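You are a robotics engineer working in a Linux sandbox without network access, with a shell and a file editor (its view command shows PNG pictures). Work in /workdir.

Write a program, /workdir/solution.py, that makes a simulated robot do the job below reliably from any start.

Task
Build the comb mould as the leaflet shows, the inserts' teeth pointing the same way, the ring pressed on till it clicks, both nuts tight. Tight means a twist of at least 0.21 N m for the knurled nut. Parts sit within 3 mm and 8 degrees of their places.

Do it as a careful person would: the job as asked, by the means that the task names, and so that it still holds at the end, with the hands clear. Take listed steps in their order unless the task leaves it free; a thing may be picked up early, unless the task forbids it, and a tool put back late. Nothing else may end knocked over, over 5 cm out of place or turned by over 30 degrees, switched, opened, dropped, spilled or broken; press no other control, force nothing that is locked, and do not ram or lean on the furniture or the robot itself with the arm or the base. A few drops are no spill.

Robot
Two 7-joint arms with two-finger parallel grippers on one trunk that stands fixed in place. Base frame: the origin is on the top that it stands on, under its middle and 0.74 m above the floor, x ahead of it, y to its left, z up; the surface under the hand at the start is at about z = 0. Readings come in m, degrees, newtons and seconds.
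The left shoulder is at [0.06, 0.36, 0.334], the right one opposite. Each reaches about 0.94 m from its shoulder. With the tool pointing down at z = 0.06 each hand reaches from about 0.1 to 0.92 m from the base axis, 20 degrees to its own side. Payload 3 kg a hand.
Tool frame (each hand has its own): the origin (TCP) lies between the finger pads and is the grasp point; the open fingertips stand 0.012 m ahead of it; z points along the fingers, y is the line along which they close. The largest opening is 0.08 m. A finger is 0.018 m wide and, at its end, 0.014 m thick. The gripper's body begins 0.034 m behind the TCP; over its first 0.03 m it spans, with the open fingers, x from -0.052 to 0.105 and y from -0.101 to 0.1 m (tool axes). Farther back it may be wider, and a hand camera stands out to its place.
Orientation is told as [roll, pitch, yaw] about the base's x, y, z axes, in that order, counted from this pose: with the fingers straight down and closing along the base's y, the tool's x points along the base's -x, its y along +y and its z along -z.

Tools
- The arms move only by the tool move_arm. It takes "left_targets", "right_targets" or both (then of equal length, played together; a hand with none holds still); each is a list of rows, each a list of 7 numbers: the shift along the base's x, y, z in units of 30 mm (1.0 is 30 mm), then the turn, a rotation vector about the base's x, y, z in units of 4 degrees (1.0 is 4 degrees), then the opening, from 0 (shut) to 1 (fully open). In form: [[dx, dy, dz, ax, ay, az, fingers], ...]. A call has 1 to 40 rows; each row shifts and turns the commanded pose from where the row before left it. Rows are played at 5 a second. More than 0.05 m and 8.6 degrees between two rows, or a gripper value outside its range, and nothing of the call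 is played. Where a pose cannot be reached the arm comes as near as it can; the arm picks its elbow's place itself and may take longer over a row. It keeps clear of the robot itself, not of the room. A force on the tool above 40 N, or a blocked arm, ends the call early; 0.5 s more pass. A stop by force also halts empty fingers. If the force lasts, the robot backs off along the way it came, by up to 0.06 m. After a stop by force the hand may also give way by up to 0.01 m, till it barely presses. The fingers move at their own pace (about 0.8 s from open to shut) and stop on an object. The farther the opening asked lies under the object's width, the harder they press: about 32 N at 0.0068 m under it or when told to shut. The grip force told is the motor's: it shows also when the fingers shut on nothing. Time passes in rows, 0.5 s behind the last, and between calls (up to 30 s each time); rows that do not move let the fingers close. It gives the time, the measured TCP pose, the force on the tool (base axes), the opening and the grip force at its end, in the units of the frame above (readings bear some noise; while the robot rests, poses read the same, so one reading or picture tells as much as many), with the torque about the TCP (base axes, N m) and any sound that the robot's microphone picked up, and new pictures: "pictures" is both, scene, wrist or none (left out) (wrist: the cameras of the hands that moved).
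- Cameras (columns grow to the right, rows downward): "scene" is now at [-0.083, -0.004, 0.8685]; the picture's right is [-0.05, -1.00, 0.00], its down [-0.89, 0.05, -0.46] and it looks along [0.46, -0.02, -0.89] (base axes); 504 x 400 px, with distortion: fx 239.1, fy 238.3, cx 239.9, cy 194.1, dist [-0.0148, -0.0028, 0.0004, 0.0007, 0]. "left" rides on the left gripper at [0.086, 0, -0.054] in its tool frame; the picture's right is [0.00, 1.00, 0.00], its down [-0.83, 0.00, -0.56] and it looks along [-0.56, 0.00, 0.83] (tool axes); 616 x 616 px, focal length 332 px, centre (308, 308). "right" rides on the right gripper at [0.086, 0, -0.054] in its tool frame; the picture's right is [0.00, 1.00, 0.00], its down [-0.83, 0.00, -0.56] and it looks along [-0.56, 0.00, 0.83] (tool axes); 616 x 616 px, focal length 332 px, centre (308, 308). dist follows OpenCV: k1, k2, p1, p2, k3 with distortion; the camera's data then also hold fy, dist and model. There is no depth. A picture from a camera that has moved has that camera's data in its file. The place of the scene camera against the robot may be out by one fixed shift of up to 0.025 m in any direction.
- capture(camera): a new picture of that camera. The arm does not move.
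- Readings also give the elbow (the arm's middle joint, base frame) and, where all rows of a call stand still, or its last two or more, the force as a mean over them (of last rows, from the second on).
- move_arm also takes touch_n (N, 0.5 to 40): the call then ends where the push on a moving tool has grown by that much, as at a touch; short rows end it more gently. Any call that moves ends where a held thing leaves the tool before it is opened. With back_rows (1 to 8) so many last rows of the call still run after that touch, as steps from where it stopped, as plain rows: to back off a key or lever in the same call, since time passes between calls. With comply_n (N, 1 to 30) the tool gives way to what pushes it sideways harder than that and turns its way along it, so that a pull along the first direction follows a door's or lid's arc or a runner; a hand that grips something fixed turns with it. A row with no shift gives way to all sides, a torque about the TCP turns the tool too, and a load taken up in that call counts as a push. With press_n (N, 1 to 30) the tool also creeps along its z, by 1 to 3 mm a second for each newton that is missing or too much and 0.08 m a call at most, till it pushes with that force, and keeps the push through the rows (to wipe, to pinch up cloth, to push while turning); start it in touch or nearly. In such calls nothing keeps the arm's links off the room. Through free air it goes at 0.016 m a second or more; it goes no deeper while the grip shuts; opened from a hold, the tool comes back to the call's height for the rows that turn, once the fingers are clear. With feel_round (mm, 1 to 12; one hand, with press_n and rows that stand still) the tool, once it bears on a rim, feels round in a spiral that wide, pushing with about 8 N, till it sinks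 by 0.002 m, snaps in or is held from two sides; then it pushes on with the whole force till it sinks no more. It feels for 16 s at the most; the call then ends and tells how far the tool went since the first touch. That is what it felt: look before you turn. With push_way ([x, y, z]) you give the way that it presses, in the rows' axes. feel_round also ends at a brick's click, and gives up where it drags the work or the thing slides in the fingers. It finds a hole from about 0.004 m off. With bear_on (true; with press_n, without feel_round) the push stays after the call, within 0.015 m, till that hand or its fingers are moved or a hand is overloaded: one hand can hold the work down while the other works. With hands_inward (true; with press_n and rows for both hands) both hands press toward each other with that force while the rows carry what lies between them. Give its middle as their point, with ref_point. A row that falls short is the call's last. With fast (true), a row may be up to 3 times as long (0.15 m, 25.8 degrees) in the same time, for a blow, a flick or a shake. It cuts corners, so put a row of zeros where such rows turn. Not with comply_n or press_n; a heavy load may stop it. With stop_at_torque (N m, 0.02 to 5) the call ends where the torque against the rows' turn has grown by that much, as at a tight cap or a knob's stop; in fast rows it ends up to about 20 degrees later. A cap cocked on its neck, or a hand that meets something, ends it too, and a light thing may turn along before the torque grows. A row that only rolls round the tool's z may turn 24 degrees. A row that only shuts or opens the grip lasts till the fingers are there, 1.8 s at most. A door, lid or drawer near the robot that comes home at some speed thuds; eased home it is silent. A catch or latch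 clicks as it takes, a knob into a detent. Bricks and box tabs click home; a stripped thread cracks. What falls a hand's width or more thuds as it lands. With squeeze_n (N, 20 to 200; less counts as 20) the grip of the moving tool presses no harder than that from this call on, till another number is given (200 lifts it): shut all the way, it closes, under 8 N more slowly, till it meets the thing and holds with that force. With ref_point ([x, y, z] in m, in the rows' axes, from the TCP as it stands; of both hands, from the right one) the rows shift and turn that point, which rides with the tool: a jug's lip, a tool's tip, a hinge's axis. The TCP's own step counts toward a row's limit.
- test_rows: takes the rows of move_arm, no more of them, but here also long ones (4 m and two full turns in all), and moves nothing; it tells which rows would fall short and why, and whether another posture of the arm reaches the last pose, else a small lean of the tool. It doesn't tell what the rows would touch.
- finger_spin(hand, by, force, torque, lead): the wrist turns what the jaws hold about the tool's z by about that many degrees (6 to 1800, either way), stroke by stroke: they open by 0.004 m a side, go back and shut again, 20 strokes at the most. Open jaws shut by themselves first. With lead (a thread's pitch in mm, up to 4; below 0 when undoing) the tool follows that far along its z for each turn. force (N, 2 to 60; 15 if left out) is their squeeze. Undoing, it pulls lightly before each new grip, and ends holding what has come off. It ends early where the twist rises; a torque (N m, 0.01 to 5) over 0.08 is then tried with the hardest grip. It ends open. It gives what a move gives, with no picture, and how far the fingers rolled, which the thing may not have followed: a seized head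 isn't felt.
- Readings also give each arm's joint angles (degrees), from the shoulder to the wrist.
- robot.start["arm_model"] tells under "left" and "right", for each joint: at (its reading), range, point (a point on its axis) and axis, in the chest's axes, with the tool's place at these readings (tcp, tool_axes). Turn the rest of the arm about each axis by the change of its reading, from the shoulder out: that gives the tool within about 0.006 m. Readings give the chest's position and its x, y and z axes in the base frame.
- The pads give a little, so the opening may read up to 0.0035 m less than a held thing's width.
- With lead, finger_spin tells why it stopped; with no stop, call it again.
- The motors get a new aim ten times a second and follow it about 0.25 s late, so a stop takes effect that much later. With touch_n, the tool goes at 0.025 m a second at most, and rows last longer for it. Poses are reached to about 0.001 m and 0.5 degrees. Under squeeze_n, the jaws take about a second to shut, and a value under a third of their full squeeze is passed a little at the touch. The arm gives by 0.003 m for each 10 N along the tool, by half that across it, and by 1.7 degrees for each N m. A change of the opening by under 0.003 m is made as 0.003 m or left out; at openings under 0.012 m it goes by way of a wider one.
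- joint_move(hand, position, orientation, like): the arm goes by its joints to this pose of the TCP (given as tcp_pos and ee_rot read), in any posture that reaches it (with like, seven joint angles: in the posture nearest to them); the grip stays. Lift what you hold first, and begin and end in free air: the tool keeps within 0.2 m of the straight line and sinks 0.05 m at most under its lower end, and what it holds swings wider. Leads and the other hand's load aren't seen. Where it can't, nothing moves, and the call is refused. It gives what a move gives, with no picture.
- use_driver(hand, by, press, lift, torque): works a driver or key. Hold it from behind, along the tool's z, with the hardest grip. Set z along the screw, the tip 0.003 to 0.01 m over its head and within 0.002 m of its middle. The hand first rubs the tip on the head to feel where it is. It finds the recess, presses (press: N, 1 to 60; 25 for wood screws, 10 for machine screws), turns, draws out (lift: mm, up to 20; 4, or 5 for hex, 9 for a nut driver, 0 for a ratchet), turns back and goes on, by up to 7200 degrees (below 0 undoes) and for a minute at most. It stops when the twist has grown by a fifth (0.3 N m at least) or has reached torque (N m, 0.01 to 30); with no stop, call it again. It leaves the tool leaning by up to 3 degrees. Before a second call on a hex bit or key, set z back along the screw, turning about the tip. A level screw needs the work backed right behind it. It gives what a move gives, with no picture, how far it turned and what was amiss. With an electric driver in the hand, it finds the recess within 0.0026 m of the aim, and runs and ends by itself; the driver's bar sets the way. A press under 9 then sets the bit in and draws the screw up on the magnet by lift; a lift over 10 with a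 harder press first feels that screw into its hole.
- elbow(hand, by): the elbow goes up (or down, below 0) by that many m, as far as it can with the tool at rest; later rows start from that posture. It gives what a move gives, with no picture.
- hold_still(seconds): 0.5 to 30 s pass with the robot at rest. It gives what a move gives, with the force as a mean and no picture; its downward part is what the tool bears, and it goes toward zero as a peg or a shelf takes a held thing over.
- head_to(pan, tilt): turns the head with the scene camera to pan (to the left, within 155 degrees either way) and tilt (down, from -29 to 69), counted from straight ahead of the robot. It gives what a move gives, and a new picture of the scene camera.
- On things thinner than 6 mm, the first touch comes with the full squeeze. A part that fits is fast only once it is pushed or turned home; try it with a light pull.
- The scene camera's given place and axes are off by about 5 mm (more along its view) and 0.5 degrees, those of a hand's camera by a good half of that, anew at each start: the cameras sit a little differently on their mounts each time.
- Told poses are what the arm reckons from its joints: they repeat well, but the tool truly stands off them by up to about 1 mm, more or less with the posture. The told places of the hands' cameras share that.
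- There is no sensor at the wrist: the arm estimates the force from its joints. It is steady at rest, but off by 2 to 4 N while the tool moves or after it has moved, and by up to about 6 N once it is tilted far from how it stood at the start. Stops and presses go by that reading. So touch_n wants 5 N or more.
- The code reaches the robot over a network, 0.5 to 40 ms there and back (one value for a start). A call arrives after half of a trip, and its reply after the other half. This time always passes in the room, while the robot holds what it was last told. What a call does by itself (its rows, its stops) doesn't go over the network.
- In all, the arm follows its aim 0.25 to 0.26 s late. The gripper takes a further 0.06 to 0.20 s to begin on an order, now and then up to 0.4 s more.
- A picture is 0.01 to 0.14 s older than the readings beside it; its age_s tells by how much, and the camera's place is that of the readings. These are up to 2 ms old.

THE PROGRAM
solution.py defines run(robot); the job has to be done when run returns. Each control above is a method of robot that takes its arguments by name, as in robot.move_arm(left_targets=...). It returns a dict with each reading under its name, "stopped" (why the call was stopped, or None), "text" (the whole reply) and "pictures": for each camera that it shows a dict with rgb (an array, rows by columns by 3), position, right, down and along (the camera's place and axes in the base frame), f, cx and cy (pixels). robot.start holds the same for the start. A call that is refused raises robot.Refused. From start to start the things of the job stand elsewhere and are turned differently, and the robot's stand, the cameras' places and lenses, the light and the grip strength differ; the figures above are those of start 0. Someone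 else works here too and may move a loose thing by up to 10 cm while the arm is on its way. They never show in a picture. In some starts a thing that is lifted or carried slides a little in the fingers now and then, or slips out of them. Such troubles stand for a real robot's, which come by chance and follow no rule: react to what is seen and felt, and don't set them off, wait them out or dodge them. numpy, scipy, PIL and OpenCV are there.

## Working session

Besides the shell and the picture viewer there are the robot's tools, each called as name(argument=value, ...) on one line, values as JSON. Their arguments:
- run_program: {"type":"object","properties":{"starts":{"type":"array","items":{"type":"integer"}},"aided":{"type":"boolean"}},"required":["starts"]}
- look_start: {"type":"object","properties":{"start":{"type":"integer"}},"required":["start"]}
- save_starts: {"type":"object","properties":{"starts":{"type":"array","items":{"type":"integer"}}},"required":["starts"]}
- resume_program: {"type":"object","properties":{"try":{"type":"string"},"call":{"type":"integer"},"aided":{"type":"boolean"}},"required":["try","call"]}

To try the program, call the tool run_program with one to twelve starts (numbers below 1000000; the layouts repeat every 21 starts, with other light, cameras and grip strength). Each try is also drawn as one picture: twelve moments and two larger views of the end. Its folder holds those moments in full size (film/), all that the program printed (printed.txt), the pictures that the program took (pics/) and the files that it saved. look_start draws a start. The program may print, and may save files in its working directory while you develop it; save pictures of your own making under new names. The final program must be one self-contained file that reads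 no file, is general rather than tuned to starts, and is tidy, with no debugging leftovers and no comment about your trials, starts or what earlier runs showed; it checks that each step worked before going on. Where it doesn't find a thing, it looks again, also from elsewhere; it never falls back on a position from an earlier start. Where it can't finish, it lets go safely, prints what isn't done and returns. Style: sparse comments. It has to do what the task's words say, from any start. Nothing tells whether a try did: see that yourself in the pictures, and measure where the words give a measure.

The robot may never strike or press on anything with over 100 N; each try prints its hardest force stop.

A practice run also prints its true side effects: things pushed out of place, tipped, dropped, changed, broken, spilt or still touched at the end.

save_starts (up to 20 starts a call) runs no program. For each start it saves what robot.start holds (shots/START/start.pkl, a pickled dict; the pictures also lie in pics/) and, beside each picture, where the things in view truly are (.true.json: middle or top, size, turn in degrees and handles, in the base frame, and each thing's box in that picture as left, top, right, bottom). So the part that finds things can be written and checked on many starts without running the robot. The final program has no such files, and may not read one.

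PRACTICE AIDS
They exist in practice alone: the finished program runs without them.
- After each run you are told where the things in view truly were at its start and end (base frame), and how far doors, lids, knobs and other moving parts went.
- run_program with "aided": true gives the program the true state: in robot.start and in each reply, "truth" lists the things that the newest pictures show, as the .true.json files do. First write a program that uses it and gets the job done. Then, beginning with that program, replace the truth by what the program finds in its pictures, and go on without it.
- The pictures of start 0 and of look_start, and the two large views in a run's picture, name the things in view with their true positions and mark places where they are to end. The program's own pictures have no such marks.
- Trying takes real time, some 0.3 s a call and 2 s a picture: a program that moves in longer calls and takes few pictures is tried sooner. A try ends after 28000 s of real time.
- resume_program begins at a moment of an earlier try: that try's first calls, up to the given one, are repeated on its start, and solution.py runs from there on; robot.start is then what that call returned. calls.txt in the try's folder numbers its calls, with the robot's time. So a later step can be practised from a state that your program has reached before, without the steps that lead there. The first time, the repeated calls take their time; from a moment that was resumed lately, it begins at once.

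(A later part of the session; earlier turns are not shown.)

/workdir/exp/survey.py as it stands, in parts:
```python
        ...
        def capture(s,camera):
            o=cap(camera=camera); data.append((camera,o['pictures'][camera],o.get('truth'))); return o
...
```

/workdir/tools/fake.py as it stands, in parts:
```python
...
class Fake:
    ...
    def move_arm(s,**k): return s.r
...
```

```bash
cd /workdir && cat src/g_plan.py src/h_work.py exp/debug.py; cat tools/dev.py tools/fake.py tools/t_plan.py
```

```text
# ---------------------------------------------------------------- choosing grasps

# In mm: widths to close on (along y, along x), fingertips over the foot, shifts along the pads.
GRIPS = {
    "spacer": ((56, 24), 17, (0, 13)), "ejector": ((50,), 3, (0, 10)), "spring": ((15.5,), 11, (0,)),
    "cavity": ((56,), 3, (0,)), "brass": ((38,), 8, (0,)), "copper": ((38,), 8, (0,)), "bush": ((16,), 3, (0,)),
    "top": ((56,), 4, (0,)), "sprue": ((22,), 11, (0,)), "ring": ((42,), 2.5, (0,)), "nut": ((30,), 5, (0,)),
}
HOVER, FINGER_GAP, LET_GO = 0.045, 0.012, 0.006

Grasp = namedtuple("Grasp", "tool width cost")
Plan = namedtuple("Plan", "cost arm grasp q target drop")


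def grasps_for(thing, fetching):
    """Tool poses in the thing's frame; for fetching they may lean further and lie off its middle."""
    widths, tips, offsets = GRIPS[thing.kind]
    size = thing.shape.size / MM
    tilts = (0, 15, 25, 35) if fetching else (0, 28) if thing.kind == "spacer" else (0,)
    sides = [(yaw + 90 * k, width, size[k]) for k, width in enumerate(widths) for yaw in (0, 180)]
    if thing.shape.round:
        sides = [(yaw, widths[0], 0) for yaw in range(0, 360, 15)]
    elif fetching:
        sides = [(yaw + 90 * k, size[1 - k], size[k]) for k in (0, 1) for yaw in (0, 180) if size[1 - k] < 60]
        tips, offsets = min(tips, size[2] - 11), (0, 10, 20, 30)
    grasps = []
    for (yaw, width, length), tilt, offset in itertools.product(sides, {*tilts, *np.negative(tilts)},
                                                                {*offsets, *np.negative(offsets)}):
        if abs(offset) <= max(length / 2 - 12, 0):
            height = tips + 12 * np.cos(np.radians(tilt)) + 9 * abs(np.sin(np.radians(tilt)))
            tool = turn(z=yaw) @ shift(offset * MM, 0, height * MM) @ turn(y=tilt) @ DOWN
            grasps.append(Grasp(tool, width * MM, abs(tilt) / 40 + abs(offset) / 40))
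    return grasps


def raised(poses, heights):
    return np.array([shift(z=h) for h in heights])[:, None] @ poses


def arm_costs(space, tools, rise):
    """Postures for the tool poses raised by rise, and how awkward it is to go down from there."""
    q, valid = space.chain.solve(raised(tools, (rise, 0.0)).reshape(-1, 4, 4))
    q, valid = q.reshape(2, -1, 7), valid.reshape(2, -1).all(0)
    valid &= np.abs(q[0] - q[1]).max(1) < 1.2
    cost = np.full(len(tools), np.inf)
    for k in np.flatnonzero(valid):
        room = space.link_room(space.chain.frames(q[:, k])).min()
        play = np.minimum(q[:, k] - space.chain.low, space.chain.high - q[:, k]).min()
        if room > 0.003:
            cost[k] = 0.015 / room + 0.03 / (play + 0.03)
    return q[0], cost


def hand_rooms(space, tool, opening, heights):
    """The hand's room at each height over the tool pose; only the pads may come close to the bench."""
    boxes, poses = hand_boxes(opening), raised(tool, heights)[:, 0]
    return np.minimum(space.hand_room(poses, boxes[:2], floor=False), space.hand_room(poses, boxes[2:]))


def pick_options(cell, arm, thing, grasps):
    """Hover postures and costs for taking the thing with each of the grasps."""
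    space = cell.space(arm, but=[thing], other_parked=True)
    tools = thing.pose @ np.array([g.tool for g in grasps])
    q, cost = arm_costs(space, tools, HOVER)
    own = Space(arm.chain, space.solids, thing_beads(thing), 0.0)
    for k in np.flatnonzero(np.isfinite(cost)):
        opening = grasps[k].width + FINGER_GAP
        room = hand_rooms(space, tools[k], opening, span(0, HOVER, 0.015)).min()
        fits = own.hand_room(tools[k:k + 1], hand_boxes(opening)[2:])[0] > MM
        cost[k] += grasps[k].cost + 0.008 / room if fits and room > 0.002 else np.inf
    return q, cost


def put_options(cell, arm, thing, grasps, target, rise, most_drop):
    """Costs for setting the thing down at the target, and how far above it the hand has to let go."""
    space = cell.space(arm, but=[thing], other_parked=True)
    tools = target @ np.array([g.tool for g in grasps])
    _, cost = arm_costs(space, tools, rise)
    heights, drops = np.r_[np.arange(0, most_drop + 1e-4, 0.002), span(most_drop, rise, 0.012)], np.zeros(len(tools))
    for k in np.flatnonzero(np.isfinite(cost)):
        room = hand_rooms(space, tools[k], grasps[k].width + LET_GO, heights)
        room = np.minimum.accumulate(room[::-1])[::-1]
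        costs = np.where((room > 1.4 * MM) & (heights <= most_drop), 0.004 / np.maximum(room, MM) + heights / 0.01, np.inf)
        cost[k], drops[k] = cost[k] + costs.min(), heights[costs.argmin()]
    return cost, drops


def best_plan(cell, thing, targets, rise, most_drop, fetching=False, arms=None):
    """The cheapest way to take the thing with one hand and set it down at one of the targets."""
    grasps, best = grasps_for(thing, fetching), None
    for arm in arms or cell.arms:
        q, pick_cost = pick_options(cell, arm, thing, grasps)
        good = [k for k in np.argsort(pick_cost)[:24] if np.isfinite(pick_cost[k])]
        for target in targets if good else ():
            put_cost, drops = put_options(cell, arm, thing, [grasps[k] for k in good], target, rise, most_drop)
            costs = pick_cost[good] + put_cost + 0.2 * arm.parked
            k = costs.argmin()
            if costs[k] < (best.cost if best else np.inf):
                best = Plan(costs[k], arm, grasps[good[k]], q[good[k]], target, drops[k])
    return best


# ---------------------------------------------------------------- handling parts

# In mm: the seat on the part that carries it, the way from first contact down to it, the most it may slide alone.
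Step = namedtuple("Step", "kind host x z lead drop")
STEPS = [
    Step("spacer", "base", -STUD, 15, 82, 18), Step("spacer", "base", STUD, 15, 82, 18),
    Step("ejector", "base", 0, 15, 10, 4),
    Step("spring", "ejector", -RETURN_PIN, 10, 29, 18), Step("spring", "ejector", RETURN_PIN, 10, 29, 18),
    Step("cavity", "base", 0, 47, 50, 0),
    Step("brass", "cavity", -25.2, 10, 6, 0), Step("copper", "cavity", 25.2, 10, 6, 0),
    Step("bush", "base", -STUD, 63, 34, 0), Step("bush", "base", STUD, 63, 34, 0),
    Step("top", "base", 0, 63, 34, 0),
    Step("sprue", "top", 0, 11, 9, 0),
    Step("ring", "sprue", 0, 9, 14, 0),
    Step("nut", "base", -STUD, 83, 14, 0), Step("nut", "base", STUD, 83, 14, 0),
]
OVER_STUDS = 0.117
CLOSE_UP = (8, 6, 4, 3, 2, 2)


def up(pose, height):
    return shift(z=height) @ pose


def glances(cell, arm, pose, offsets):
    """Views from the reachable offsets (towards the camera, sideways, up) and at last from the tool pose itself."""
    q, valid = arm.chain.solve(pose[None])
    if not valid[0]:
        raise Trouble("out of reach")
    heading = turn(z=yaw_of(pose))
    poses = np.array([shift(*offset) @ pose for offset in apply(heading, np.array(offsets))])
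    postures, valid = arm.chain.solve(poses, q[0])
    valid &= cell.space(arm).room(postures, arm.boxes()) > 0.012
    views = []
    for posture in [*postures[valid], q[0]]:
        arm.travel(posture)
        views.append(arm.look())
    return views


def take(cell, arm, thing, grasp):
    cell.other(arm).park()
    arm.set_fingers(grasp.width + FINGER_GAP)
    planned = thing.pose
    views = glances(cell, arm, up(planned @ grasp.tool, HOVER), [(-0.06, 0, 0.04)])
    search(views, thing, 0.004, 3, cell.obstacles())
    if confirm(views, thing, cell.obstacles(), spread=sigma(5, 1, 0.1, 5), reaches=CLOSE_UP) < FOUND:
        thing.pose = planned
        raise Trouble(f"the {thing.kind} isn't where it was")
    thing.pose = flat(thing.pose, thing.pose[2, 3])
    goal = thing.pose @ grasp.tool
    arm.move(up(goal, HOVER - 0.01))
    if arm.move(goal, pace=0.005, touch_n=9)["stopped"]:
        arm.move(up(arm.tool, HOVER))
        raise Trouble(f"the fingers met something on their way to the {thing.kind}")
    arm.set_fingers(0.0)
    arm.load, arm.grip = thing, inv(arm.tool) @ thing.pose
    print(thing.kind, "opening", arm.opening)
    arm.move(up(arm.tool, HOVER), pace=0.012)
    check_grip(arm, arm.look())


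def check_grip(arm, view):
    """Measures how the load sits between the fingers."""
    thing, view = arm.load, copy.copy(view)
    thing.pose, view.blind = view.tool @ arm.grip, view.blind[:5]
    spread = np.abs(sigma(0.5, 1, 0.5, 0.5).reshape(2, 3) * ((2, 0.5, 1), (1, 4, 1))) @ np.abs(arm.grip[:3, :3])
    rating = confirm([view], thing, (), spread=spread.ravel(), reaches=CLOSE_UP)
    change = inv(view.tool) @ thing.pose @ inv(arm.grip)
    arm.grip = inv(view.tool) @ thing.pose
    print("  grip %.2f" % rating, np.round(arm.grip[:3, 3] * 1e3, 2), np.degrees(rotvec_of(change)).round(1), arm.force)


def seat_of(cell, step):
    host = cell.first(step.host)
    return flat(host.pose, host.pose[2, 3]) @ shift(step.x * MM, 0, step.z * MM)


def measure_mould(cell, views, step):
    base, host = cell.first("base"), cell.first(step.host)
    before = base.pose
    search(views, base, 0.003, 1, cell.obstacles())
    rating = confirm(views, base, cell.obstacles(), spread=sigma(3, 1, 0.1, 2), reaches=CLOSE_UP)
    base.pose = flat(base.pose, base.pose[2, 3])
    for thing in cell.things:
        if thing.seated and thing is not base:
            thing.pose = base.pose @ inv(before) @ thing.pose
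    print("  base %.2f" % rating, np.round((base.pose - before)[:3, 3] * 1e3, 2), round(yaw_of(inv(before) @ base.pose), 2))
    if host is not base:
        rating = confirm(views, host, cell.obstacles(), spread=sigma(0.7, 0.3, 0.1, 1), reaches=CLOSE_UP)
        print("  host %.2f" % rating, np.round((inv(base.pose) @ host.pose)[:3, 3] * 1e3, 2))


def set_in(cell, plan, step):
    arm, thing = plan.arm, plan.arm.load
    twist = turn(z=yaw_of(inv(seat_of(cell, step)) @ plan.target))

    def goal(height):
        return up(seat_of(cell, step) @ twist, height) @ inv(arm.grip)

    offsets = [(0, 0.11, 0.07), (0, -0.11, 0.07)] if thing.shape.size[0] > 0.09 else [(-0.07, 0, 0.01)]
    views = glances(cell, arm, goal(OVER_STUDS - plan.target[2, 3]), offsets)
    check_grip(arm, views[-1])
    measure_mould(cell, views, step)
    arm.move(goal(OVER_STUDS - plan.target[2, 3]), goal((step.lead + 5) * MM), pace=0.01)
    views.append(arm.look())
    check_grip(arm, views[-1])
    measure_mould(cell, views, step)
    arm.move(goal((step.lead + 3) * MM))
    reply = arm.move(goal(plan.drop or -2 * MM), pace=0.002, touch_n=7)
    height = (arm.tool @ arm.grip)[2, 3] - seat_of(cell, step)[2, 3]
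    print("  down", round(height * 1e3, 1), reply["stopped"] and reply["stopped"][:20], arm.force, reply.get("sound"))
    if step.kind == "ring":
        reply = arm.rows(np.zeros((25, 6)), press_n=25)
        print(reply["text"][-700:])
    if step.kind == "nut":
        for _ in range(2):
            reply = cell.call("finger_spin", hand=arm.name, by=1800, force=20, torque=0.3, lead=1.25)
            print(reply["text"][-500:], arm.tool[2, 3])
    arm.set_fingers(plan.grasp.width + LET_GO)
    arm.load, thing.seated, thing.pose = None, True, seat_of(cell, step)
    arm.move(up(arm.tool, 0.01), up(arm.tool, OVER_STUDS + 0.02 - arm.tool[2, 3]), pace=0.01)
    view = arm.look()
    rating = confirm([view], thing, cell.obstacles(), spread=sigma(0.7, 1, 0.5, 2), reaches=CLOSE_UP)
    print("  seated %.2f" % rating, np.round((inv(seat_of(cell, step)) @ thing.pose)[:3, 3] * 1e3, 2))


def build_step(cell, step):
    seat = seat_of(cell, step)
    plans = []
    for thing in cell.things:
        if thing.kind == step.kind and not thing.seated:
            targets = [seat @ turn(z=yaw) for yaw in np.arange(0, 360, thing.shape.period or 30)]
            plans.append((best_plan(cell, thing, targets, OVER_STUDS - seat[2, 3], step.drop * MM), thing))
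    plan, thing = min((p for p in plans if p[0]), key=lambda p: p[0].cost)
    take(cell, plan.arm, thing, plan.grasp)
    set_in(cell, plan, step)


def run(robot):
    cell = Cell(robot)
    cell.survey()
    cell.first("base").seated = True
    for step in STEPS:
        build_step(cell, step)
import pickle,time,os,traceback
np.set_printoptions(precision=2,suppress=True,linewidth=170)
_CROPS=[]; _LOG=[]
def _overlay(view,t,others,size=330):
    uv=np.clip(view.project(apply(t.pose,t.shape.rows[:,:3])),0,615); c=(uv.max(0)+uv.min(0))/2
    r=np.ptp(uv,axis=0).max()/2+22; s=size/2/r
    M=np.array([[-s,0,size/2+s*c[0]],[0,-s,size/2+s*c[1]]])
    im=cv2.warpAffine(view.rgb,M,(size,size),flags=cv2.INTER_CUBIC); im=(255*(im/255.)**.65).astype('u1')
    for q in view.project(apply(t.pose,outline(view,t,others)[0]))@M[:,:2].T+M[:,2]: cv2.circle(im,tuple((q*16).astype(int)),11,(255,0,255),-1,cv2.LINE_AA,4)
    return im
_confirm=confirm; _ON=[False]
def _pack(v):
    if not hasattr(v,'_png'): v._png=cv2.imencode('.png',v.rgb)[1]
    w=copy.copy(v); w.rgb=None; w.cached_field=None; w.eye=v.eye.error.copy(); return w.__dict__
def confirm(views,thing,others,**how):
    before=thing.pose.copy(); r=_confirm(views,thing,others,**how)
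    if _ON[0]:
        _LOG.append(dict(kind=thing.kind,before=before,after=thing.pose.copy(),rating=r,how=how,views=[_pack(v) for v in views],others=[(o.kind,o.pose.copy()) for o in others if o is not thing]))
        im=_overlay(views[-1],thing,others); cv2.putText(im,'%d %s %.2f'%(len(_LOG)-1,thing.kind,r),(3,16),0,.55,(255,255,0),2); _CROPS.append(im)
    return r
_survey=Cell.survey
def _sv(self):
    _survey(self); _ON[0]=True; print('found',len(self.things)); _CELL.append(self)
Cell.survey=_sv; _CELL=[]
def _flush():
    for i in range(0,len(_CROPS),24):
        c=_CROPS[i:i+24]; c+=[c[0]*0]*(-len(c)%6)
        cv2.imwrite('sheet%d.jpg'%(i//24),np.vstack([np.hstack(c[j:j+6]) for j in range(0,len(c),6)])[...,::-1],[1,88])
    pickle.dump(_LOG,open('log.pkl','wb'))
_run=run
def run(robot):
    t=time.time()
    try: _run(robot)
    except Exception: print(traceback.format_exc()[-900:])
    _flush(); print('real s',round(time.time()-t))
import sys,glob,pickle,time,os
sys.path.insert(0,'/workdir/tools')
src=''.join(open(f).read() for f in sorted(glob.glob('/workdir/src/*.py')))
open('/tmp/_sol.py','w').write(src); sys.path.insert(0,'/tmp')
from _sol import *
from rect import save
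from truth import truth
np.set_printoptions(precision=2,suppress=True,linewidth=170)
KIND={'mould base':'base','ejector plate':'ejector','spacer block':'spacer','return spring':'spring','cavity plate':'cavity','brass comb insert':'brass','copper comb insert':'copper','guide bush':'bush','top plate':'top','sprue bush':'sprue','locating ring':'ring','knurled nut':'nut','bush stand':'stand'}
def true_things(tr): return [Thing(KIND[t['name']],planar(*t['centre'][:2],t['yaw'],t['foot_top_z'][0])) for t in tr if t['name'] in KIND]
MOUNT0=np.eye(4); MOUNT0[:3,:3]=Rotation.from_matrix(np.array([[0,1,0],[-.8271,0,-.562],[-.562,0,.8271]]).T).as_matrix(); MOUNT0[:3,3]=[.086,0,-.054]
def overlay(view,things,size=440,centre=None,r=None,others=None,gam=.7):
    t=centre or things[0]
    uv=view.project(apply(t.pose,t.shape.rows[:,:3])); uv=np.clip(uv,0,615); c=(uv.max(0)+uv.min(0))/2
    r=r or np.ptp(uv,axis=0).max()/2+10; s=size/2/r
    M=np.array([[-s,0,size/2+s*c[0]],[0,-s,size/2+s*c[1]]])
    im=cv2.warpAffine(view.rgb,M,(size,size),flags=cv2.INTER_CUBIC); im=(255*(im/255.)**gam).astype('u1')
    for th in things:
        p,_,_=outline(view,th,things if others is None else others)
        for q in view.project(apply(th.pose,p))@M[:,:2].T+M[:,2]: cv2.circle(im,tuple((q*16).astype(int)),14,(255,0,255),-1,cv2.LINE_AA,4)
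    return im
def load_survey(f):
    start,data=pickle.load(open(f,'rb'))
    class R: pass
    R.start=start; c=Cell(R); arms={a.name:a for a in c.arms}; V=[]; T={}
    for t in start.get('truth',[]): T[(t['name'],tuple(t['centre']))]=t
    for cam,p,tr in data:
        for t in tr or []: T[(t['name'],tuple(t['centre']))]=t
        if cam=='scene': continue
        p['rgb']=cv2.imdecode(p['rgb'],1); V.append(View(p,arms[cam].eye,arms[cam].mount))
    V0=[View(start['pictures'][a.name],a.eye,a.mount) for a in c.arms]
    for v in V0: v.eye.sight([v]+[w for w in V if w.eye is v.eye])
    c.find_room(View(start['pictures']['scene'],Eye()),V0)
    return c,V0+V,true_things(list(T.values()))
def residuals(V,things,others,reach=3):
    """per edge group: outward shift, dz (mm) from all views"""
    acc={}
    for th in things:
        rows=th.shape.rows; P=rows[:,:3]
        brk=np.r_[True,(np.linalg.norm(np.diff(P,axis=0),axis=1)>max(th.shape.step,3)*1.2e-3)|((rows[1:,3:6]*rows[:-1,3:6]).sum(1)<.8)|(np.abs(np.diff(rows[:,6:9],axis=0)).sum(1)>.8)]
        idx=np.flatnonzero(brk).tolist()+[len(P)]
        for a,b in zip(idx,idx[1:]):
            g=copy.copy(th); g.shape=copy.copy(th.shape); g.shape.rows=r=rows[a:b]; c=r[:,:3].mean(0)
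            circ=r[0,3:6]@r[-1,3:6]<.9999 or np.linalg.norm(r[:,3:6].mean(0))<.5
            name=('circ d%.1f'%(2e3*np.linalg.norm(r[0,:3]-c)) if circ else 'rod r%.1f'%(1e3*r[0,9]) if r[0,9] else 'line')+' '+str(np.round(c*1e3,1)+0)
            for v in V:
                p,t,w=outline(v,g,[o for o in others if o is not th])
                if len(p)<3: continue
                uv,n=image_edges(v,th.pose,p,t); off,clear,br=find_edges(v,uv,n,reach)
                out=np.cross(t,(0,0,1.)) if not r[0,9] else unit((p-c)*(1,1,0))
                if not circ and not r[0,9]: out=out*np.sign(out@c+1e-9)[:,None]
                J=np.column_stack([((v.project(apply(th.pose,p+d*1e-3))-uv)*n).sum(1) for d in (out,np.array([0,0,1.]))]+[br])
                acc.setdefault((th.kind,name),[]).append(np.column_stack([J,off,clear**2/(clear**2+.16)]))
    for k,a in acc.items():
        a=np.vstack(a); x=np.zeros(3)
        for i in range(6):
            w=a[:,4]/(1+((a[:,3]-a[:,:3]@x)/(1.5 if i<3 else .7))**2)**2
            x=np.linalg.solve(a[:,:3].T@(a[:,:3]*w[:,None])+np.diag([.3,.3,30]),a[:,:3].T@(w*a[:,3]))
        print(k[0],k[1],'out %.2f dz %.2f glare %.2f  n %d in %.2f'%(*x,len(a),w.mean()))
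# kinematic stand-in for the robot (planning tests only)
from dev import *
class Fake:
    class Refused(Exception): pass
    def __init__(s,n):
        s.start=pickle.load(open(f'/workdir/shots/{n}/start.pkl','rb')); s.r=dict(s.start); s.r['stopped']=None; s.n=0
    def joint_move(s,hand,position,orientation,like):
        s.r[hand+'_tcp_pos']=position; s.r[hand+'_ee_rot']=orientation; s.r[hand+'_joint angles']=like; s.n+=1; return s.r
    def hold_still(s,**k): return s.r
    def move_arm(s,**k): return s.r
    def capture(s,camera): return s.start
from fake import *
SEQ=[("spacer",-66,15,97,18),("spacer",66,15,97,18),("ejector",0,15,47,6),("spring",-38,25,63,18),("spring",38,25,63,18),("cavity",0,47,97,0),("brass",-25,57,63,0),("copper",25,57,63,0),("bush",-66,63,97,0),("bush",66,63,97,0),("top",0,63,97,0),("sprue",0,74,83,0),("ring",0,83,97,0),("nut",-66,83,97,0),("nut",66,83,97,0)]
def setup(s):
    r=Fake(s); c=Cell(r); V=[View(r.start['pictures'][a.name],a.eye,a.mount) for a in c.arms]
    for v in V: v.eye.sight([v])
    c.find_room(c.scene_view(),V); c.things=true_things(truth(s)); c.surveyed=True
    return c
if __name__=='__main__':
  for s in map(int,sys.argv[1:]):
    c=setup(s); base=[t for t in c.things if t.kind=='base'][0]; out='';t0=time.time()
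    for k,x,z,e,d in SEQ:
        T=[t for t in c.things if t.kind==k and not t.seated]; seat=base.pose@shift(x*MM,0,z*MM)
        if not T: th=Thing(k,seat); c.things.append(th); th.seated=True; continue
        th=T[0]; per=th.shape.period or 30
        targets=[seat@turn(z=a) for a in np.arange(0,360,per)]
        p=best_plan(c,th,targets,(e-z+15)*MM,d*MM)
        if p: out+=' %s:%s%.1f'%(k[:4],p.arm.name[0],p.cost)+('t%d'%tilt_of(p.grasp.tool) if tilt_of(p.grasp.tool)>1 else '')+('d%d'%(p.drop*1e3) if p.drop else '')
        else:
            g=grasps_for(th,True); cs=[(pick_options(c,a,th,g)[1],a.name[0]) for a in c.arms]; cs,n=min(cs,key=lambda x:x[0].min())
            out+=' [%s %s FETCH %s%.1f t%d]'%(k[:4],th.pose[:2,3],n,cs.min(),tilt_of(g[cs.argmin()].tool))
        th.pose=seat; th.seated=True
    print(s,out,round(time.time()-t0))
```

```bash
cd /workdir && cat runs/010_start12/printed.txt; cat runs/010_start12/calls.txt | cut -c1-160 | tail -40; wc -l runs/010_start12/calls.txt
```

```text
found 17
spacer opening 0.0236
  grip 0.94 [-4.26 -0.15 34.13] [ 0.3 -1.1 -0.1] [ 1.3  0.6 -0.8]
  grip 0.91 [-4.35 -0.12 34.34] [ 0.   0.1 -0.2] [-0.2 -2.3 -0.8]
  base 0.86 [0.1  0.01 0.02] -0.0
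  grip 0.90 [-4.35 -0.08 34.33] [-0.1 -0.  -0. ] [-0.2 -1.3 -0.1]
  base 0.86 [ 0.   -0.04  0.1 ] 0.01
  down 64.1 stopped in row 13 (l [-0.6 -1.4  0.7] None
  seated 0.95 [-0.3   0.06  0.15]
spacer opening 0.0559
  grip 0.75 [14.96 -0.95 27.59] [ 0.1  0.2 -0.1] [ 0.1  4.3 -1.5]
  grip 0.80 [14.93 -0.94 27.56] [ 0.  0. -0.] [ 0.4  3.6 -1. ]
  base 0.78 [-0.47 -0.44  0.1 ] 0.01
  grip 0.74 [14.93 -0.94 27.56] [-0.  0.  0.] [ 1.   5.7 -2.7]
  base 0.78 [ 0.11 -0.02  0.13] -0.02
  down 64.8 stopped in row 13 (r [ 0.   2.8 -0.6] None
  seated 0.08 [-0.   -0.06  0.3 ]
ejector opening 0.0499
  grip 0.75 [-0.12  0.15 15.35] [-0.1  0.1 -0.2] [ 0.5 -0.4 -1.5]
  grip 0.75 [-0.03  0.17 15.38] [ 0. -0. -0.] [ 1.8  0.  -0.3]
  base 0.61 [0.13 0.55 0.01] -0.06
  grip 0.40 [-0.03  0.15 15.36] [-0.  -0.   0.1] [-0.5 -0.4 -0.5]
  base 0.62 [ 0.15 -0.03  0.23] 0.06
  down 8.7 stopped in row 5 (le [-0.3  0.3  1.3] None
  seated 0.92 [ 0.05 -0.29  0.27]
spring opening 0.0151
  grip 0.52 [ 0.12 -0.06 21.67] [-0.   1.4 -0. ] [ 0.   2.2 -2.6]
  grip 0.49 [-0.11 -0.01 21.83] [ 0.   0.6 -0. ] [ 0.5  3.7 -0.5]
  base 0.75 [-0.15 -0.44 -0.22] 0.06
  host 0.90 [-0.02  0.03 15.53]
  grip 0.32 [-0.39 -0.   22.2 ] [ 0.5 -0.9 -0. ] [ 0.   0.3 -1.2]
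  base 0.75 [ 0.08 -0.01 -0.02] 0.0
  host 0.89 [-0.11  0.06 15.59]
  down 17.9 None [ 0.1  1.  -2.7] None
  seated 0.53 [-0.05  0.33  0.  ]
spring opening 0.015
  grip 0.49 [-0.75 -0.05 22.48] [ 0.4 -1.4  0. ] [ 0.5 -0.7 -0.8]
  grip 0.48 [-0.42 -0.06 21.86] [-0.1 -3.3 -0. ] [0.2 0.  0.5]
  base 0.83 [-0.3   0.3  -0.65] -0.13
  host 0.94 [ 0.19 -0.04 15.65]
  grip 0.40 [-0.54 -0.13 21.82] [ 0.7 -0.4  0.1] [ 2.  -1.6  1.6]
  base 0.76 [0.18 0.16 0.77] 0.07
  host 0.90 [ 0.49 -0.08 15.83]
  down 16.8 None [-0.4 -1.2  2.4] None
  seated 0.82 [ 0.68 -0.35 -0.8 ]
cavity opening 0.0559
  grip 0.85 [-0.31  0.12 15.48] [-0.  0.  0.] [ 1.8 -0.1 -2. ]
  grip 0.88 [-0.22  0.09 15.46] [ 0.1  0.  -0. ] [ 0.5 -0.6 -0.7]
  base 0.86 [-0.16 -0.03 -0.5 ] 0.02
  grip 0.88 [-0.21  0.1  15.46] [-0.  0.  0.] [ 1.2  0.7 -1.2]
  base 0.86 [-0.01 -0.12  0.16] -0.04
  down 1.0 stopped in row 28 (l [ 0.3 -0.8 -1.3] None
  seated 0.88 [ 0.99 -0.09  1.23]
brass opening 0.0378
  grip 0.74 [-0.05 -0.09 20.74] [ 0.1  0.1 -0.4] [ 1.3  1.8 -4.2]
  grip 0.74 [ 0.23  0.01 20.5 ] [0.1 0.1 0.1] [-0.2  2.1 -3.7]
  base 0.79 [-0.   -0.34  0.17] 0.11
  host 0.88 [ 0.18 -0.1  48.14]
  grip 0.75 [ 0.62  0.06 20.32] [0.1 0.3 0. ] [-1.1  4.  -4.2]
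  base 0.78 [0.05 0.02 0.08] -0.01
  host 0.89 [ 0.15 -0.1  48.17]
  down 0.4 stopped in row 6 (ri [-0.2  1.8 -4. ] None
  seated 0.83 [ 0.54  0.3  -0.29]
copper opening 0.0378
  grip 0.77 [ 1.25  0.04 20.26] [-0.1  0.2 -0.1] [ 1.  -1.  -1.7]
Traceback (most recent call last):
  File "solution.py", line 1317, in run
    try: _run(robot)
         ~~~~^^^^^^^
  File "solution.py", line 1282, in run
    build_step(cell, step)
    ~~~~~~~~~~^^^^^^^^^^^^
  File "solution.py", line 1274, in build_step
    set_in(cell, plan, step)
    ~~~~~~^^^^^^^^^^^^^^^^^^
  File "solution.py", line 1239, in set_in
    views = glances(cell, arm, goal(OVER_STUDS - plan.target[2, 3]), offsets)
  File "solution.py", line 1173, in glances
    arm.travel(posture)
    ~~~~~~~~~~^^^^^^^^^
  File "solution.py", line 891, in travel
    raise Trouble(stopped)
<run_path>.Trouble: stopped (left hand): the held thing left the tool; the commanded pose is now the measured one

real s 209
245 340.6 s move_arm
246 344.5 s joint_move
247 345.5 s hold_still
248 345.6 s capture
249 346.4 s move_arm
250 348.5 s move_arm
251 350.1 s move_arm
252 351.4 s move_arm
253 352.4 s hold_still
254 352.4 s capture
255 355.2 s joint_move
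256 356.2 s hold_still
257 356.2 s capture
258 357.3 s joint_move
259 358.3 s hold_still
260 358.3 s capture
261 360.3 s move_arm
262 361.4 s hold_still
263 361.4 s capture
264 362.4 s move_arm
265 364.6 s move_arm
266 365.9 s move_arm
267 367.7 s move_arm
268 368.7 s hold_still
269 368.7 s capture
270 371.4 s joint_move
271 372.7 s move_arm
272 375.3 s joint_move
273 376.3 s hold_still
274 376.3 s capture
275 377.4 s joint_move
276 378.4 s hold_still
277 378.4 s capture
278 379.3 s move_arm
279 381.4 s move_arm
280 382.9 s move_arm
281 384.3 s move_arm
282 385.3 s hold_still
283 385.3 s capture
284 389.2 s joint_move
284 runs/010_start12/calls.txt
```

View /workdir/runs/010_start12/film.png

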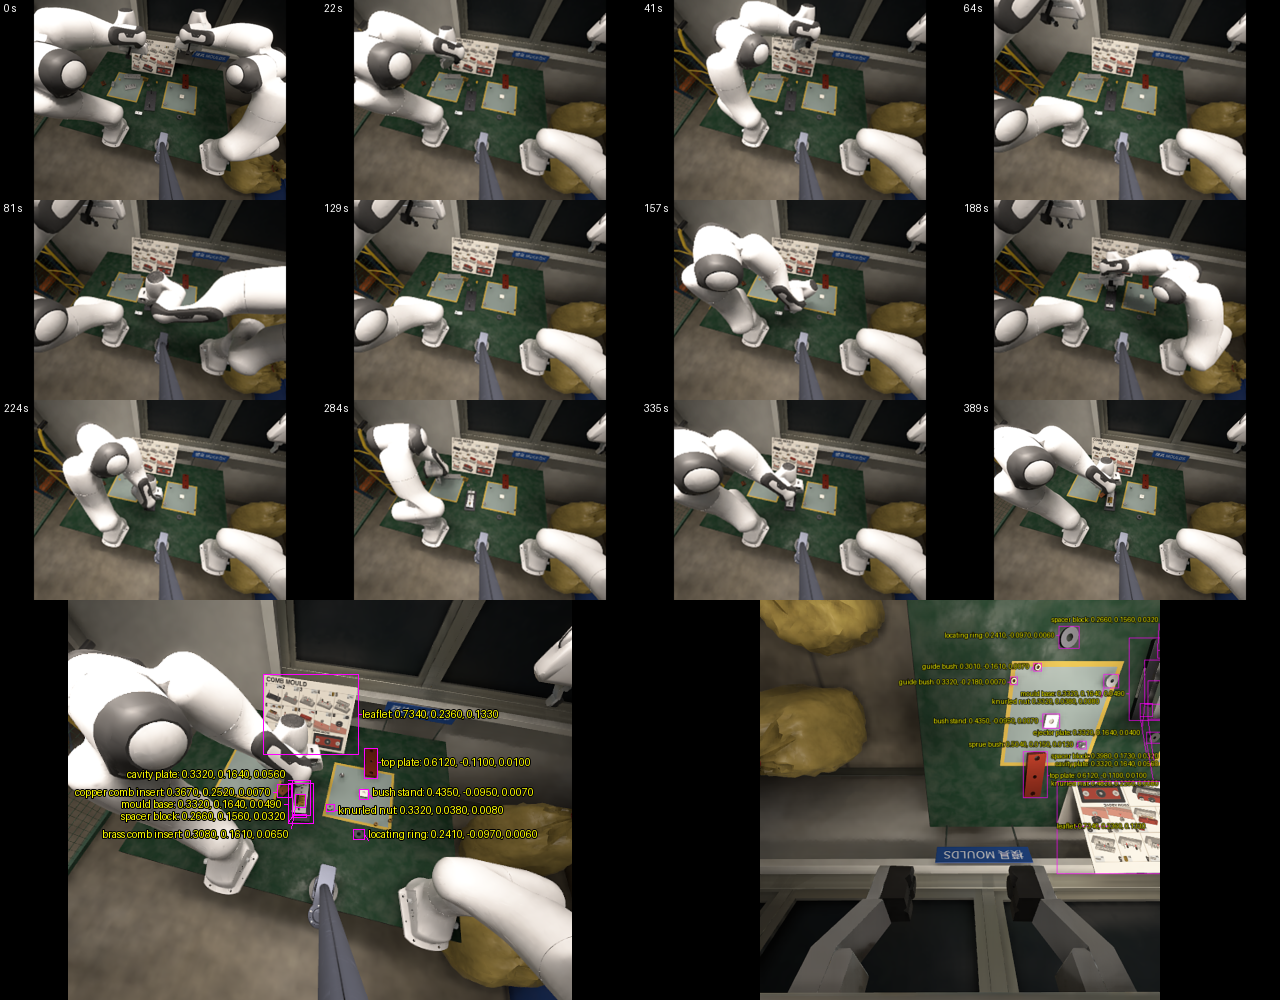

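View /workdir/runs/010_start12/sheet0.jpg

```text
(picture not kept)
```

View /workdir/runs/010_start12/sheet1.jpg

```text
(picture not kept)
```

```bash
cd /workdir
ls runs/010_start12/pics | head; ls runs/010_start12/pics | wc -l; cat shots/0/pics/000_scene.true.json | head -60
```

```text
000_left.json
000_left.png
000_right.json
000_right.png
000_scene.json
000_scene.png
005_left.json
005_left.png
009_left.json
009_left.png
150
{"time_s": 0.0, "things": [{"name": "mould base", "centre": [0.519, 0.04, 0.049], "size": [0.19, 0.09, 0.097], "yaw": -178.0, "tilt": 0, "foot_top_z": [0.0, 0.097], "box": [214, 141, 236, 186]}, {"name": "ejector plate", "centre": [0.407, -0.223, 0.024], "size": [0.1, 0.05, 0.048], "yaw": -178.0, "tilt": 0, "foot_top_z": [0.0, 0.048], "box": [280, 174, 296, 198]}, {"name": "spacer block", "centre": [0.211, -0.082, 0.016], "size": [0.024, 0.056, 0.032], "yaw": -74.0, "tilt": 0, "foot_top_z": [0.0, 0.032], "box": [253, 223, 264, 240]}, {"name": "return spring", "centre": [0.52, -0.074, 0.011], "size": [0.016, 0.016, 0.022], "yaw": 135.0, "tilt": 0, "foot_top_z": [0.0, 0.022]}, {"name": "spacer block", "centre": [0.109, 0.061, 0.016], "size": [0.024, 0.056, 0.032], "yaw": 150.0, "tilt": 0, "foot_top_z": [0.0, 0.032], "box": [213, 253, 229, 268]}, {"name": "cavity plate", "centre": [0.302, 0.121, 0.008], "size": [0.16, 0.056, 0.016], "yaw": -180.0, "tilt": 0, "foot_top_z": [0.0, 0.016], "box": [197, 194, 213, 233]}, {"name": "brass comb insert", "centre": [0.303, -0.28, 0.007], "size": [0.05, 0.038, 0.014], "yaw": -52.0, "tilt": 0, "foot_top_z": [0.0, 0.014], "box": [298, 201, 314, 216]}, {"name": "copper comb insert", "centre": [0.143, 0.202, 0.007], "size": [0.05, 0.038, 0.014], "yaw": -67.0, "tilt": 0, "foot_top_z": [0.0, 0.014], "box": [174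, 246, 191, 262]}, {"name": "guide bush", "centre": [0.782, -0.06, 0.007], "size": [0.016, 0.016, 0.014], "yaw": 174.0, "tilt": 0, "foot_top_z": [0.0, 0.014]}, {"name": "top plate", "centre": [0.74, 0.259, 0.01], "size": [0.16, 0.056, 0.02], "yaw": 100.0, "tilt": 0, "foot_top_z": [0.0, 0.02], "box": [165, 122, 195, 136]}, {"name": "sprue bush", "centre": [0.625, -0.064, 0.012], "size": [0.022, 0.022, 0.023], "yaw": 4.0, "tilt": 0, "foot_top_z": [0.0, 0.023]}, {"name": "locating ring", "centre": [0.858, -0.048, 0.006], "size": [0.042, 0.042, 0.012], "yaw": 21.0, "tilt": 0, "foot_top_z": [0.0, 0.012], "box": [236, 107, 245, 114]}, {"name": "knurled nut", "centre": [0.819, 0.053, 0.008], "size": [0.03, 0.03, 0.016], "yaw": 150.0, "tilt": 0, "foot_top_z": [0.0, 0.016], "box": [217, 113, 223, 119]}, {"name": "knurled nut", "centre": [0.41, -0.114, 0.008], "size": [0.03, 0.03, 0.016], "yaw": -156.0, "tilt": 0, "foot_top_z": [0.0, 0.016], "box": [258, 183, 266, 190]}, {"name": "leaflet", "centre": [0.432, 0.293, 0.133], "size": [0.42, 0.193, 0.265], "yaw": 1.0, "tilt": 0, "foot_top_z": [0.0, 0.265], "box": [115, 109, 189, 237]}, {"name": "bush stand", "centre": [0.745, 0.035, 0.007], "size": [0.036, 0.036, 0.014], "yaw": 0.0, "tilt": 0, "foot_top_z": [0.0, 0.014], "box": [221, 124, 229, 132]}]}
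```

```bash
cd /workdir && sed -n 75,150p runs/010_start12/calls.txt | paste -sd' ' | fold -w 200; python - <<'E'
import pickle,numpy as np
np.set_printoptions(precision=4,suppress=True)
L=pickle.load(open('/workdir/runs/010_start12/log.pkl','rb'))
for i in (4,5,11,12): print(i,L[i]['kind'],L[i]['after'][:3,3],np.degrees(np.arctan2(L[i]['after'][1,0],L[i]['after'][0,0])), L[i]['after'][:3,2])
E
python - <<'E'
import json
d=json.load(open('/workdir/shots/12/pics/000_scene.true.json'))
print([t for t in d['things'] if t['name']=='mould base'])
E
```

```text
75 133.3 s joint_move 76 134.4 s hold_still 77 134.4 s capture 78 135.5 s joint_move 79 136.5 s hold_still 80 136.6 s capture 81 137.5 s move_arm 82 139.4 s move_arm 83 140.9 s move_arm 84 142.2 s mov
e_arm 85 143.3 s hold_still 86 143.3 s capture 87 146.5 s joint_move 88 147.3 s joint_move 89 148.3 s hold_still 90 148.4 s capture 91 149.5 s joint_move 92 150.5 s hold_still 93 150.5 s capture 94 15
1.9 s move_arm 95 152.9 s hold_still 96 153.0 s capture 97 153.9 s move_arm 98 157.0 s move_arm 99 158.4 s move_arm 100 159.5 s move_arm 101 160.5 s hold_still 102 160.6 s capture 103 163.2 s joint_mo
ve 104 164.6 s move_arm 105 168.5 s joint_move 106 169.5 s hold_still 107 169.6 s capture 108 170.4 s move_arm 109 172.5 s move_arm 110 174.0 s move_arm 111 175.5 s move_arm 112 176.5 s hold_still 113
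 176.6 s capture 114 177.9 s joint_move 115 178.7 s joint_move 116 179.7 s hold_still 117 179.7 s capture 118 180.9 s joint_move 119 181.9 s hold_still 120 181.9 s capture 121 183.3 s move_arm 122 184
.3 s hold_still 123 184.4 s capture 124 185.3 s move_arm 125 188.5 s move_arm 126 189.8 s move_arm 127 190.9 s move_arm 128 192.0 s hold_still 129 192.0 s capture 130 196.3 s joint_move 131 197.8 s mo
ve_arm 132 200.6 s joint_move 133 201.6 s hold_still 134 201.7 s capture 135 202.7 s joint_move 136 203.7 s hold_still 137 203.7 s capture 138 204.7 s move_arm 139 206.6 s move_arm 140 207.9 s move_ar
m 141 209.2 s move_arm 142 210.3 s hold_still 143 210.3 s capture 144 212.3 s joint_move 145 213.5 s joint_move 146 214.5 s hold_still 147 214.6 s capture 148 215.8 s joint_move 149 216.8 s hold_still
 150 216.8 s capture
4 spacer [0.2673 0.1557 0.1026] 7.806163786228673 [-0.0081 -0.0022  1.    ]
5 base [0.3324 0.1647 0.0002] 7.920233952676816 [-0.0032 -0.0002  1.    ]
11 spacer [0.3974 0.1729 0.1023] 7.856633924085105 [-0.0027  0.0005  1.    ]
12 base [0.3321 0.1643 0.0004] 7.9102662383386 [-0.0008  0.0002  1.    ]
[{'name': 'mould base', 'centre': [0.332, 0.164, 0.049], 'size': [0.19, 0.09, 0.097], 'yaw': -172.0, 'tilt': 0, 'foot_top_z': [0.0, 0.097], 'box': [220, 177, 245, 223]}]
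```

```bash
cd /workdir && cp solution.py /tmp/solution_keep.py && cat > solution.py <<'E'
import numpy as np
np.set_printoptions(precision=2,suppress=True,linewidth=170)
def run(robot):
    r=robot.start; h='right'
    print(list(r.keys()))
    z0=r[h+'_tcp_pos'][2]; p0=np.array(r[h+'_tcp_pos'])
    def go(dz,n=1,**k):
        r=robot.move_arm(**{h+'_targets':[[0,0,dz/30/n,0,0,0,0]]*n+[[0]*7]*2},**k)
        print(np.round((np.array(r[h+'_tcp_pos'])-p0)*1e3,1), r[h+'_force'], r[h+'_ft_torque'], r['stopped'], r.get('sound'))
        return r
    for dz in (-2,-2,-2,-4,-4,-3,-2,-1,-1,-1,-1,-1,-1,-1,-2,-2,-10,-10,-10,-10,-6,-2,-2,-2,-1,-1,-1,-1,-1,-1):
        r=go(dz,max(1,-dz//2))
        if r[h+'_force'][2]>22: break
    print(r['text'])
    robot.capture(camera=h)
E
```

```text
(no output)
```

resume_program(try="010_start12", call=124)

```text
start 12: the program ran to its end; ended at 218 s after 26 calls; force stops 0; side effects: cm riser1 is still touched; cm base is still touched; picture: runs/011_start12/film.png
truly, at the start (base frame, m): mould base middle [0.332, 0.164, 0.049], turned -172.0 degrees; ejector plate middle [0.429, 0.384, 0.024], turned -64.0 degrees; spacer block middle [0.412, 0.546, 0.016], turned -75.0 degrees; return spring middle [0.537, 0.155, 0.011], turned 37.0 degrees; spacer block middle [0.192, 0.227, 0.016], turned -178.0 degrees; return spring middle [0.486, 0.515, 0.011], turned 124.0 degrees; cavity plate middle [0.549, 0.404, 0.008], turned -80.0 degrees; brass comb insert middle [0.547, 0.27, 0.007], turned 83.0 degrees; copper comb insert middle [0.408, 0.65, 0.007], turned -134.0 degrees; top plate middle [0.612, -0.11, 0.01], turned 5.0 degrees; sprue bush middle [0.504, 0.015, 0.012], turned -100.0 degrees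; locating ring middle [0.241, -0.097, 0.006], turned -125.0 degrees; knurled nut middle [0.482, 0.226, 0.008], turned 141.0 degrees; knurled nut middle [0.332, 0.038, 0.008], turned 33.0 degrees; leaflet middle [0.734, 0.236, 0.133], turned -90.0 degrees; bush stand middle [0.435, -0.095, 0.007], turned -90.0 degrees
truly, at the end (base frame, m): mould base middle [0.332, 0.164, 0.049], turned -172.0 degrees; ejector plate middle [0.429, 0.384, 0.024], turned -64.0 degrees; spacer block middle [0.267, 0.156, 0.032], turned -173.0 degrees; return spring middle [0.537, 0.155, 0.011], turned 37.0 degrees; spacer block middle [0.398, 0.174, 0.044], turned -172.0 degrees; return spring middle [0.486, 0.515, 0.011], turned 124.0 degrees; cavity plate middle [0.549, 0.404, 0.008], turned -80.0 degrees; brass comb insert middle [0.547, 0.27, 0.007], turned 83.0 degrees; copper comb insert middle [0.408, 0.65, 0.007], turned -134.0 degrees; top plate middle [0.612, -0.11, 0.01], turned 5.0 degrees; sprue bush middle [0.504, 0.015, 0.012], turned -100.0 degrees; locating ring middle [0.241, -0.097, 0.006], turned -125.0 degrees; knurled nut middle [0.482, 0.226, 0.008], turned 141.0 degrees; knurled nut middle [0.332, 0.038, 0.008], turned 33.0 degrees; bush stand middle [0.435, -0.095, 0.007], turned -90.0 degrees; leaflet middle [0.734, 0.236, 0.133], turned -90.0 degrees
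one None
[-0.4  0.1 -3.9] [-3.4, 2.4, 0.3] [-0.21, 0.21, 0.1] None None
[-0.4  0.1 -6.5] [-2.5, 3.1, -2.4] [-0.19, 0.27, 0.1] None None
[ -0.5   0.5 -10.1] [-2.0, 2.0, 0.1] [-0.05, 0.4, 0.1] None None
[ -0.5   0.3 -13.8] [-2.3, 2.2, -0.9] [-0.19, 0.34, 0.12] None None
[ -0.6   0.3 -16.6] [-4.0, 3.9, -0.9] [-0.45, 0.18, 0.22] None None
[ -0.7   0.3 -18.8] [-1.9, 2.5, -0.8] [-0.27, 0.25, 0.17] None None
[ -0.8   0.4 -20.1] [-2.4, 3.2, -3.2] [-0.27, 0.32, 0.18] None None
[ -0.8   0.5 -20.4] [-3.1, 2.7, -0.9] [-0.33, 0.27, 0.15] None None
[ -0.8   0.4 -20.5] [-3.3, 4.5, -0.6] [-0.28, 0.28, 0.14] None None
[ -0.7   0.4 -20.5] [-3.9, 3.9, 1.6] [-0.3, 0.3, 0.14] None None
[ -0.7   0.5 -20.5] [-4.1, 0.3, 4.3] [-0.35, 0.37, 0.12] None None
[ -0.7   0.5 -20.5] [-4.8, 1.7, 5.9] [-0.3, 0.38, 0.11] None None
[ -0.7   0.6 -20.5] [-5.5, 1.0, 8.1] [-0.33, 0.4, 0.12] None None
[ -0.8   0.2 -28.5] [-3.2, 4.2, -3.7] [-0.1, 0.44, 0.12] None None
[ -0.8   0.3 -29.8] [-3.5, 1.8, -1.7] [-0.13, 0.25, -0.04] None None
[ -0.8   0.3 -39.6] [-5.5, 2.3, -2.9] [-0.19, 0.23, 0.13] None None
[ -0.9   0.3 -50.1] [-4.7, 3.2, -1.1] [-0.27, 0.01, 0.21] None None
[ -1.    0.4 -60.5] [-4.1, 3.8, 0.0] [-0.33, 0.25, 0.19] None None
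[ -1.    0.5 -70.1] [-6.1, 4.1, -1.3] [-0.24, 0.15, 0.14] None None
[ -1.    0.6 -72.3] [-9.1, 0.2, 8.8] [-0.34, 0.25, 0.11] None None
[ -1.    0.7 -72.3] [-9.8, -0.8, 11.3] [-0.35, 0.28, 0.11] None None
[ -1.    0.7 -72.3] [-11.3, -3.0, 16.2] [-0.36, 0.31, 0.1] None None
[ -1.    0.7 -72.3] [-12.9, -5.3, 20.8] [-0.34, 0.33, 0.11] None None
[ -1.    0.7 -72.6] [-12.8, -5.5, 22.3] [-0.42, 0.52, 0.1] None None
time_s: 217.5
left_tcp_pos: [0.3575, 0.3597, 0.6005]
left_ee_rot: [0.3, 0.0, 0.0]
left_force: [1.0, -1.7, 1.7]
left_mean force: [1.04, -1.71, 1.75]
left_ft_torque: [0.0, -0.05, 0.07]
left_opening: 0.0295
left_gripper_force: 0.0
left_joint angles: [-0.1, -40.0, 0.2, 115.1, -0.1, 105.0, 0.1]
left_elbow: [-0.0801, 0.3601, 0.629]
right_tcp_pos: [0.3968, 0.1736, 0.059]
right_ee_rot: [0.4, -29.3, -172.3]
right_force: [-12.8, -5.5, 22.3]
right_mean force: [-13.11, -5.68, 22.46]
right_ft_torque: [-0.42, 0.52, 0.1]
right_opening: 0.0559
right_gripper_force: 40.2
right_joint angles: [49.7, 47.9, 3.4, 86.6, 18.7, 68.5, -145.8]
right_elbow: [0.244, -0.1361, 0.485]
right joints allow a turn about the tool's z of: [280.0, -100.0]
chest position: [-0.0001, -0.0001, 0.3339]
chest axes: [[1.0, 0.0, 0.0003], [0.0, 1.0, 0.0001], [-0.0003, -0.0001, 1.0]]
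head pan, tilt: [13.5, 60.8]
```

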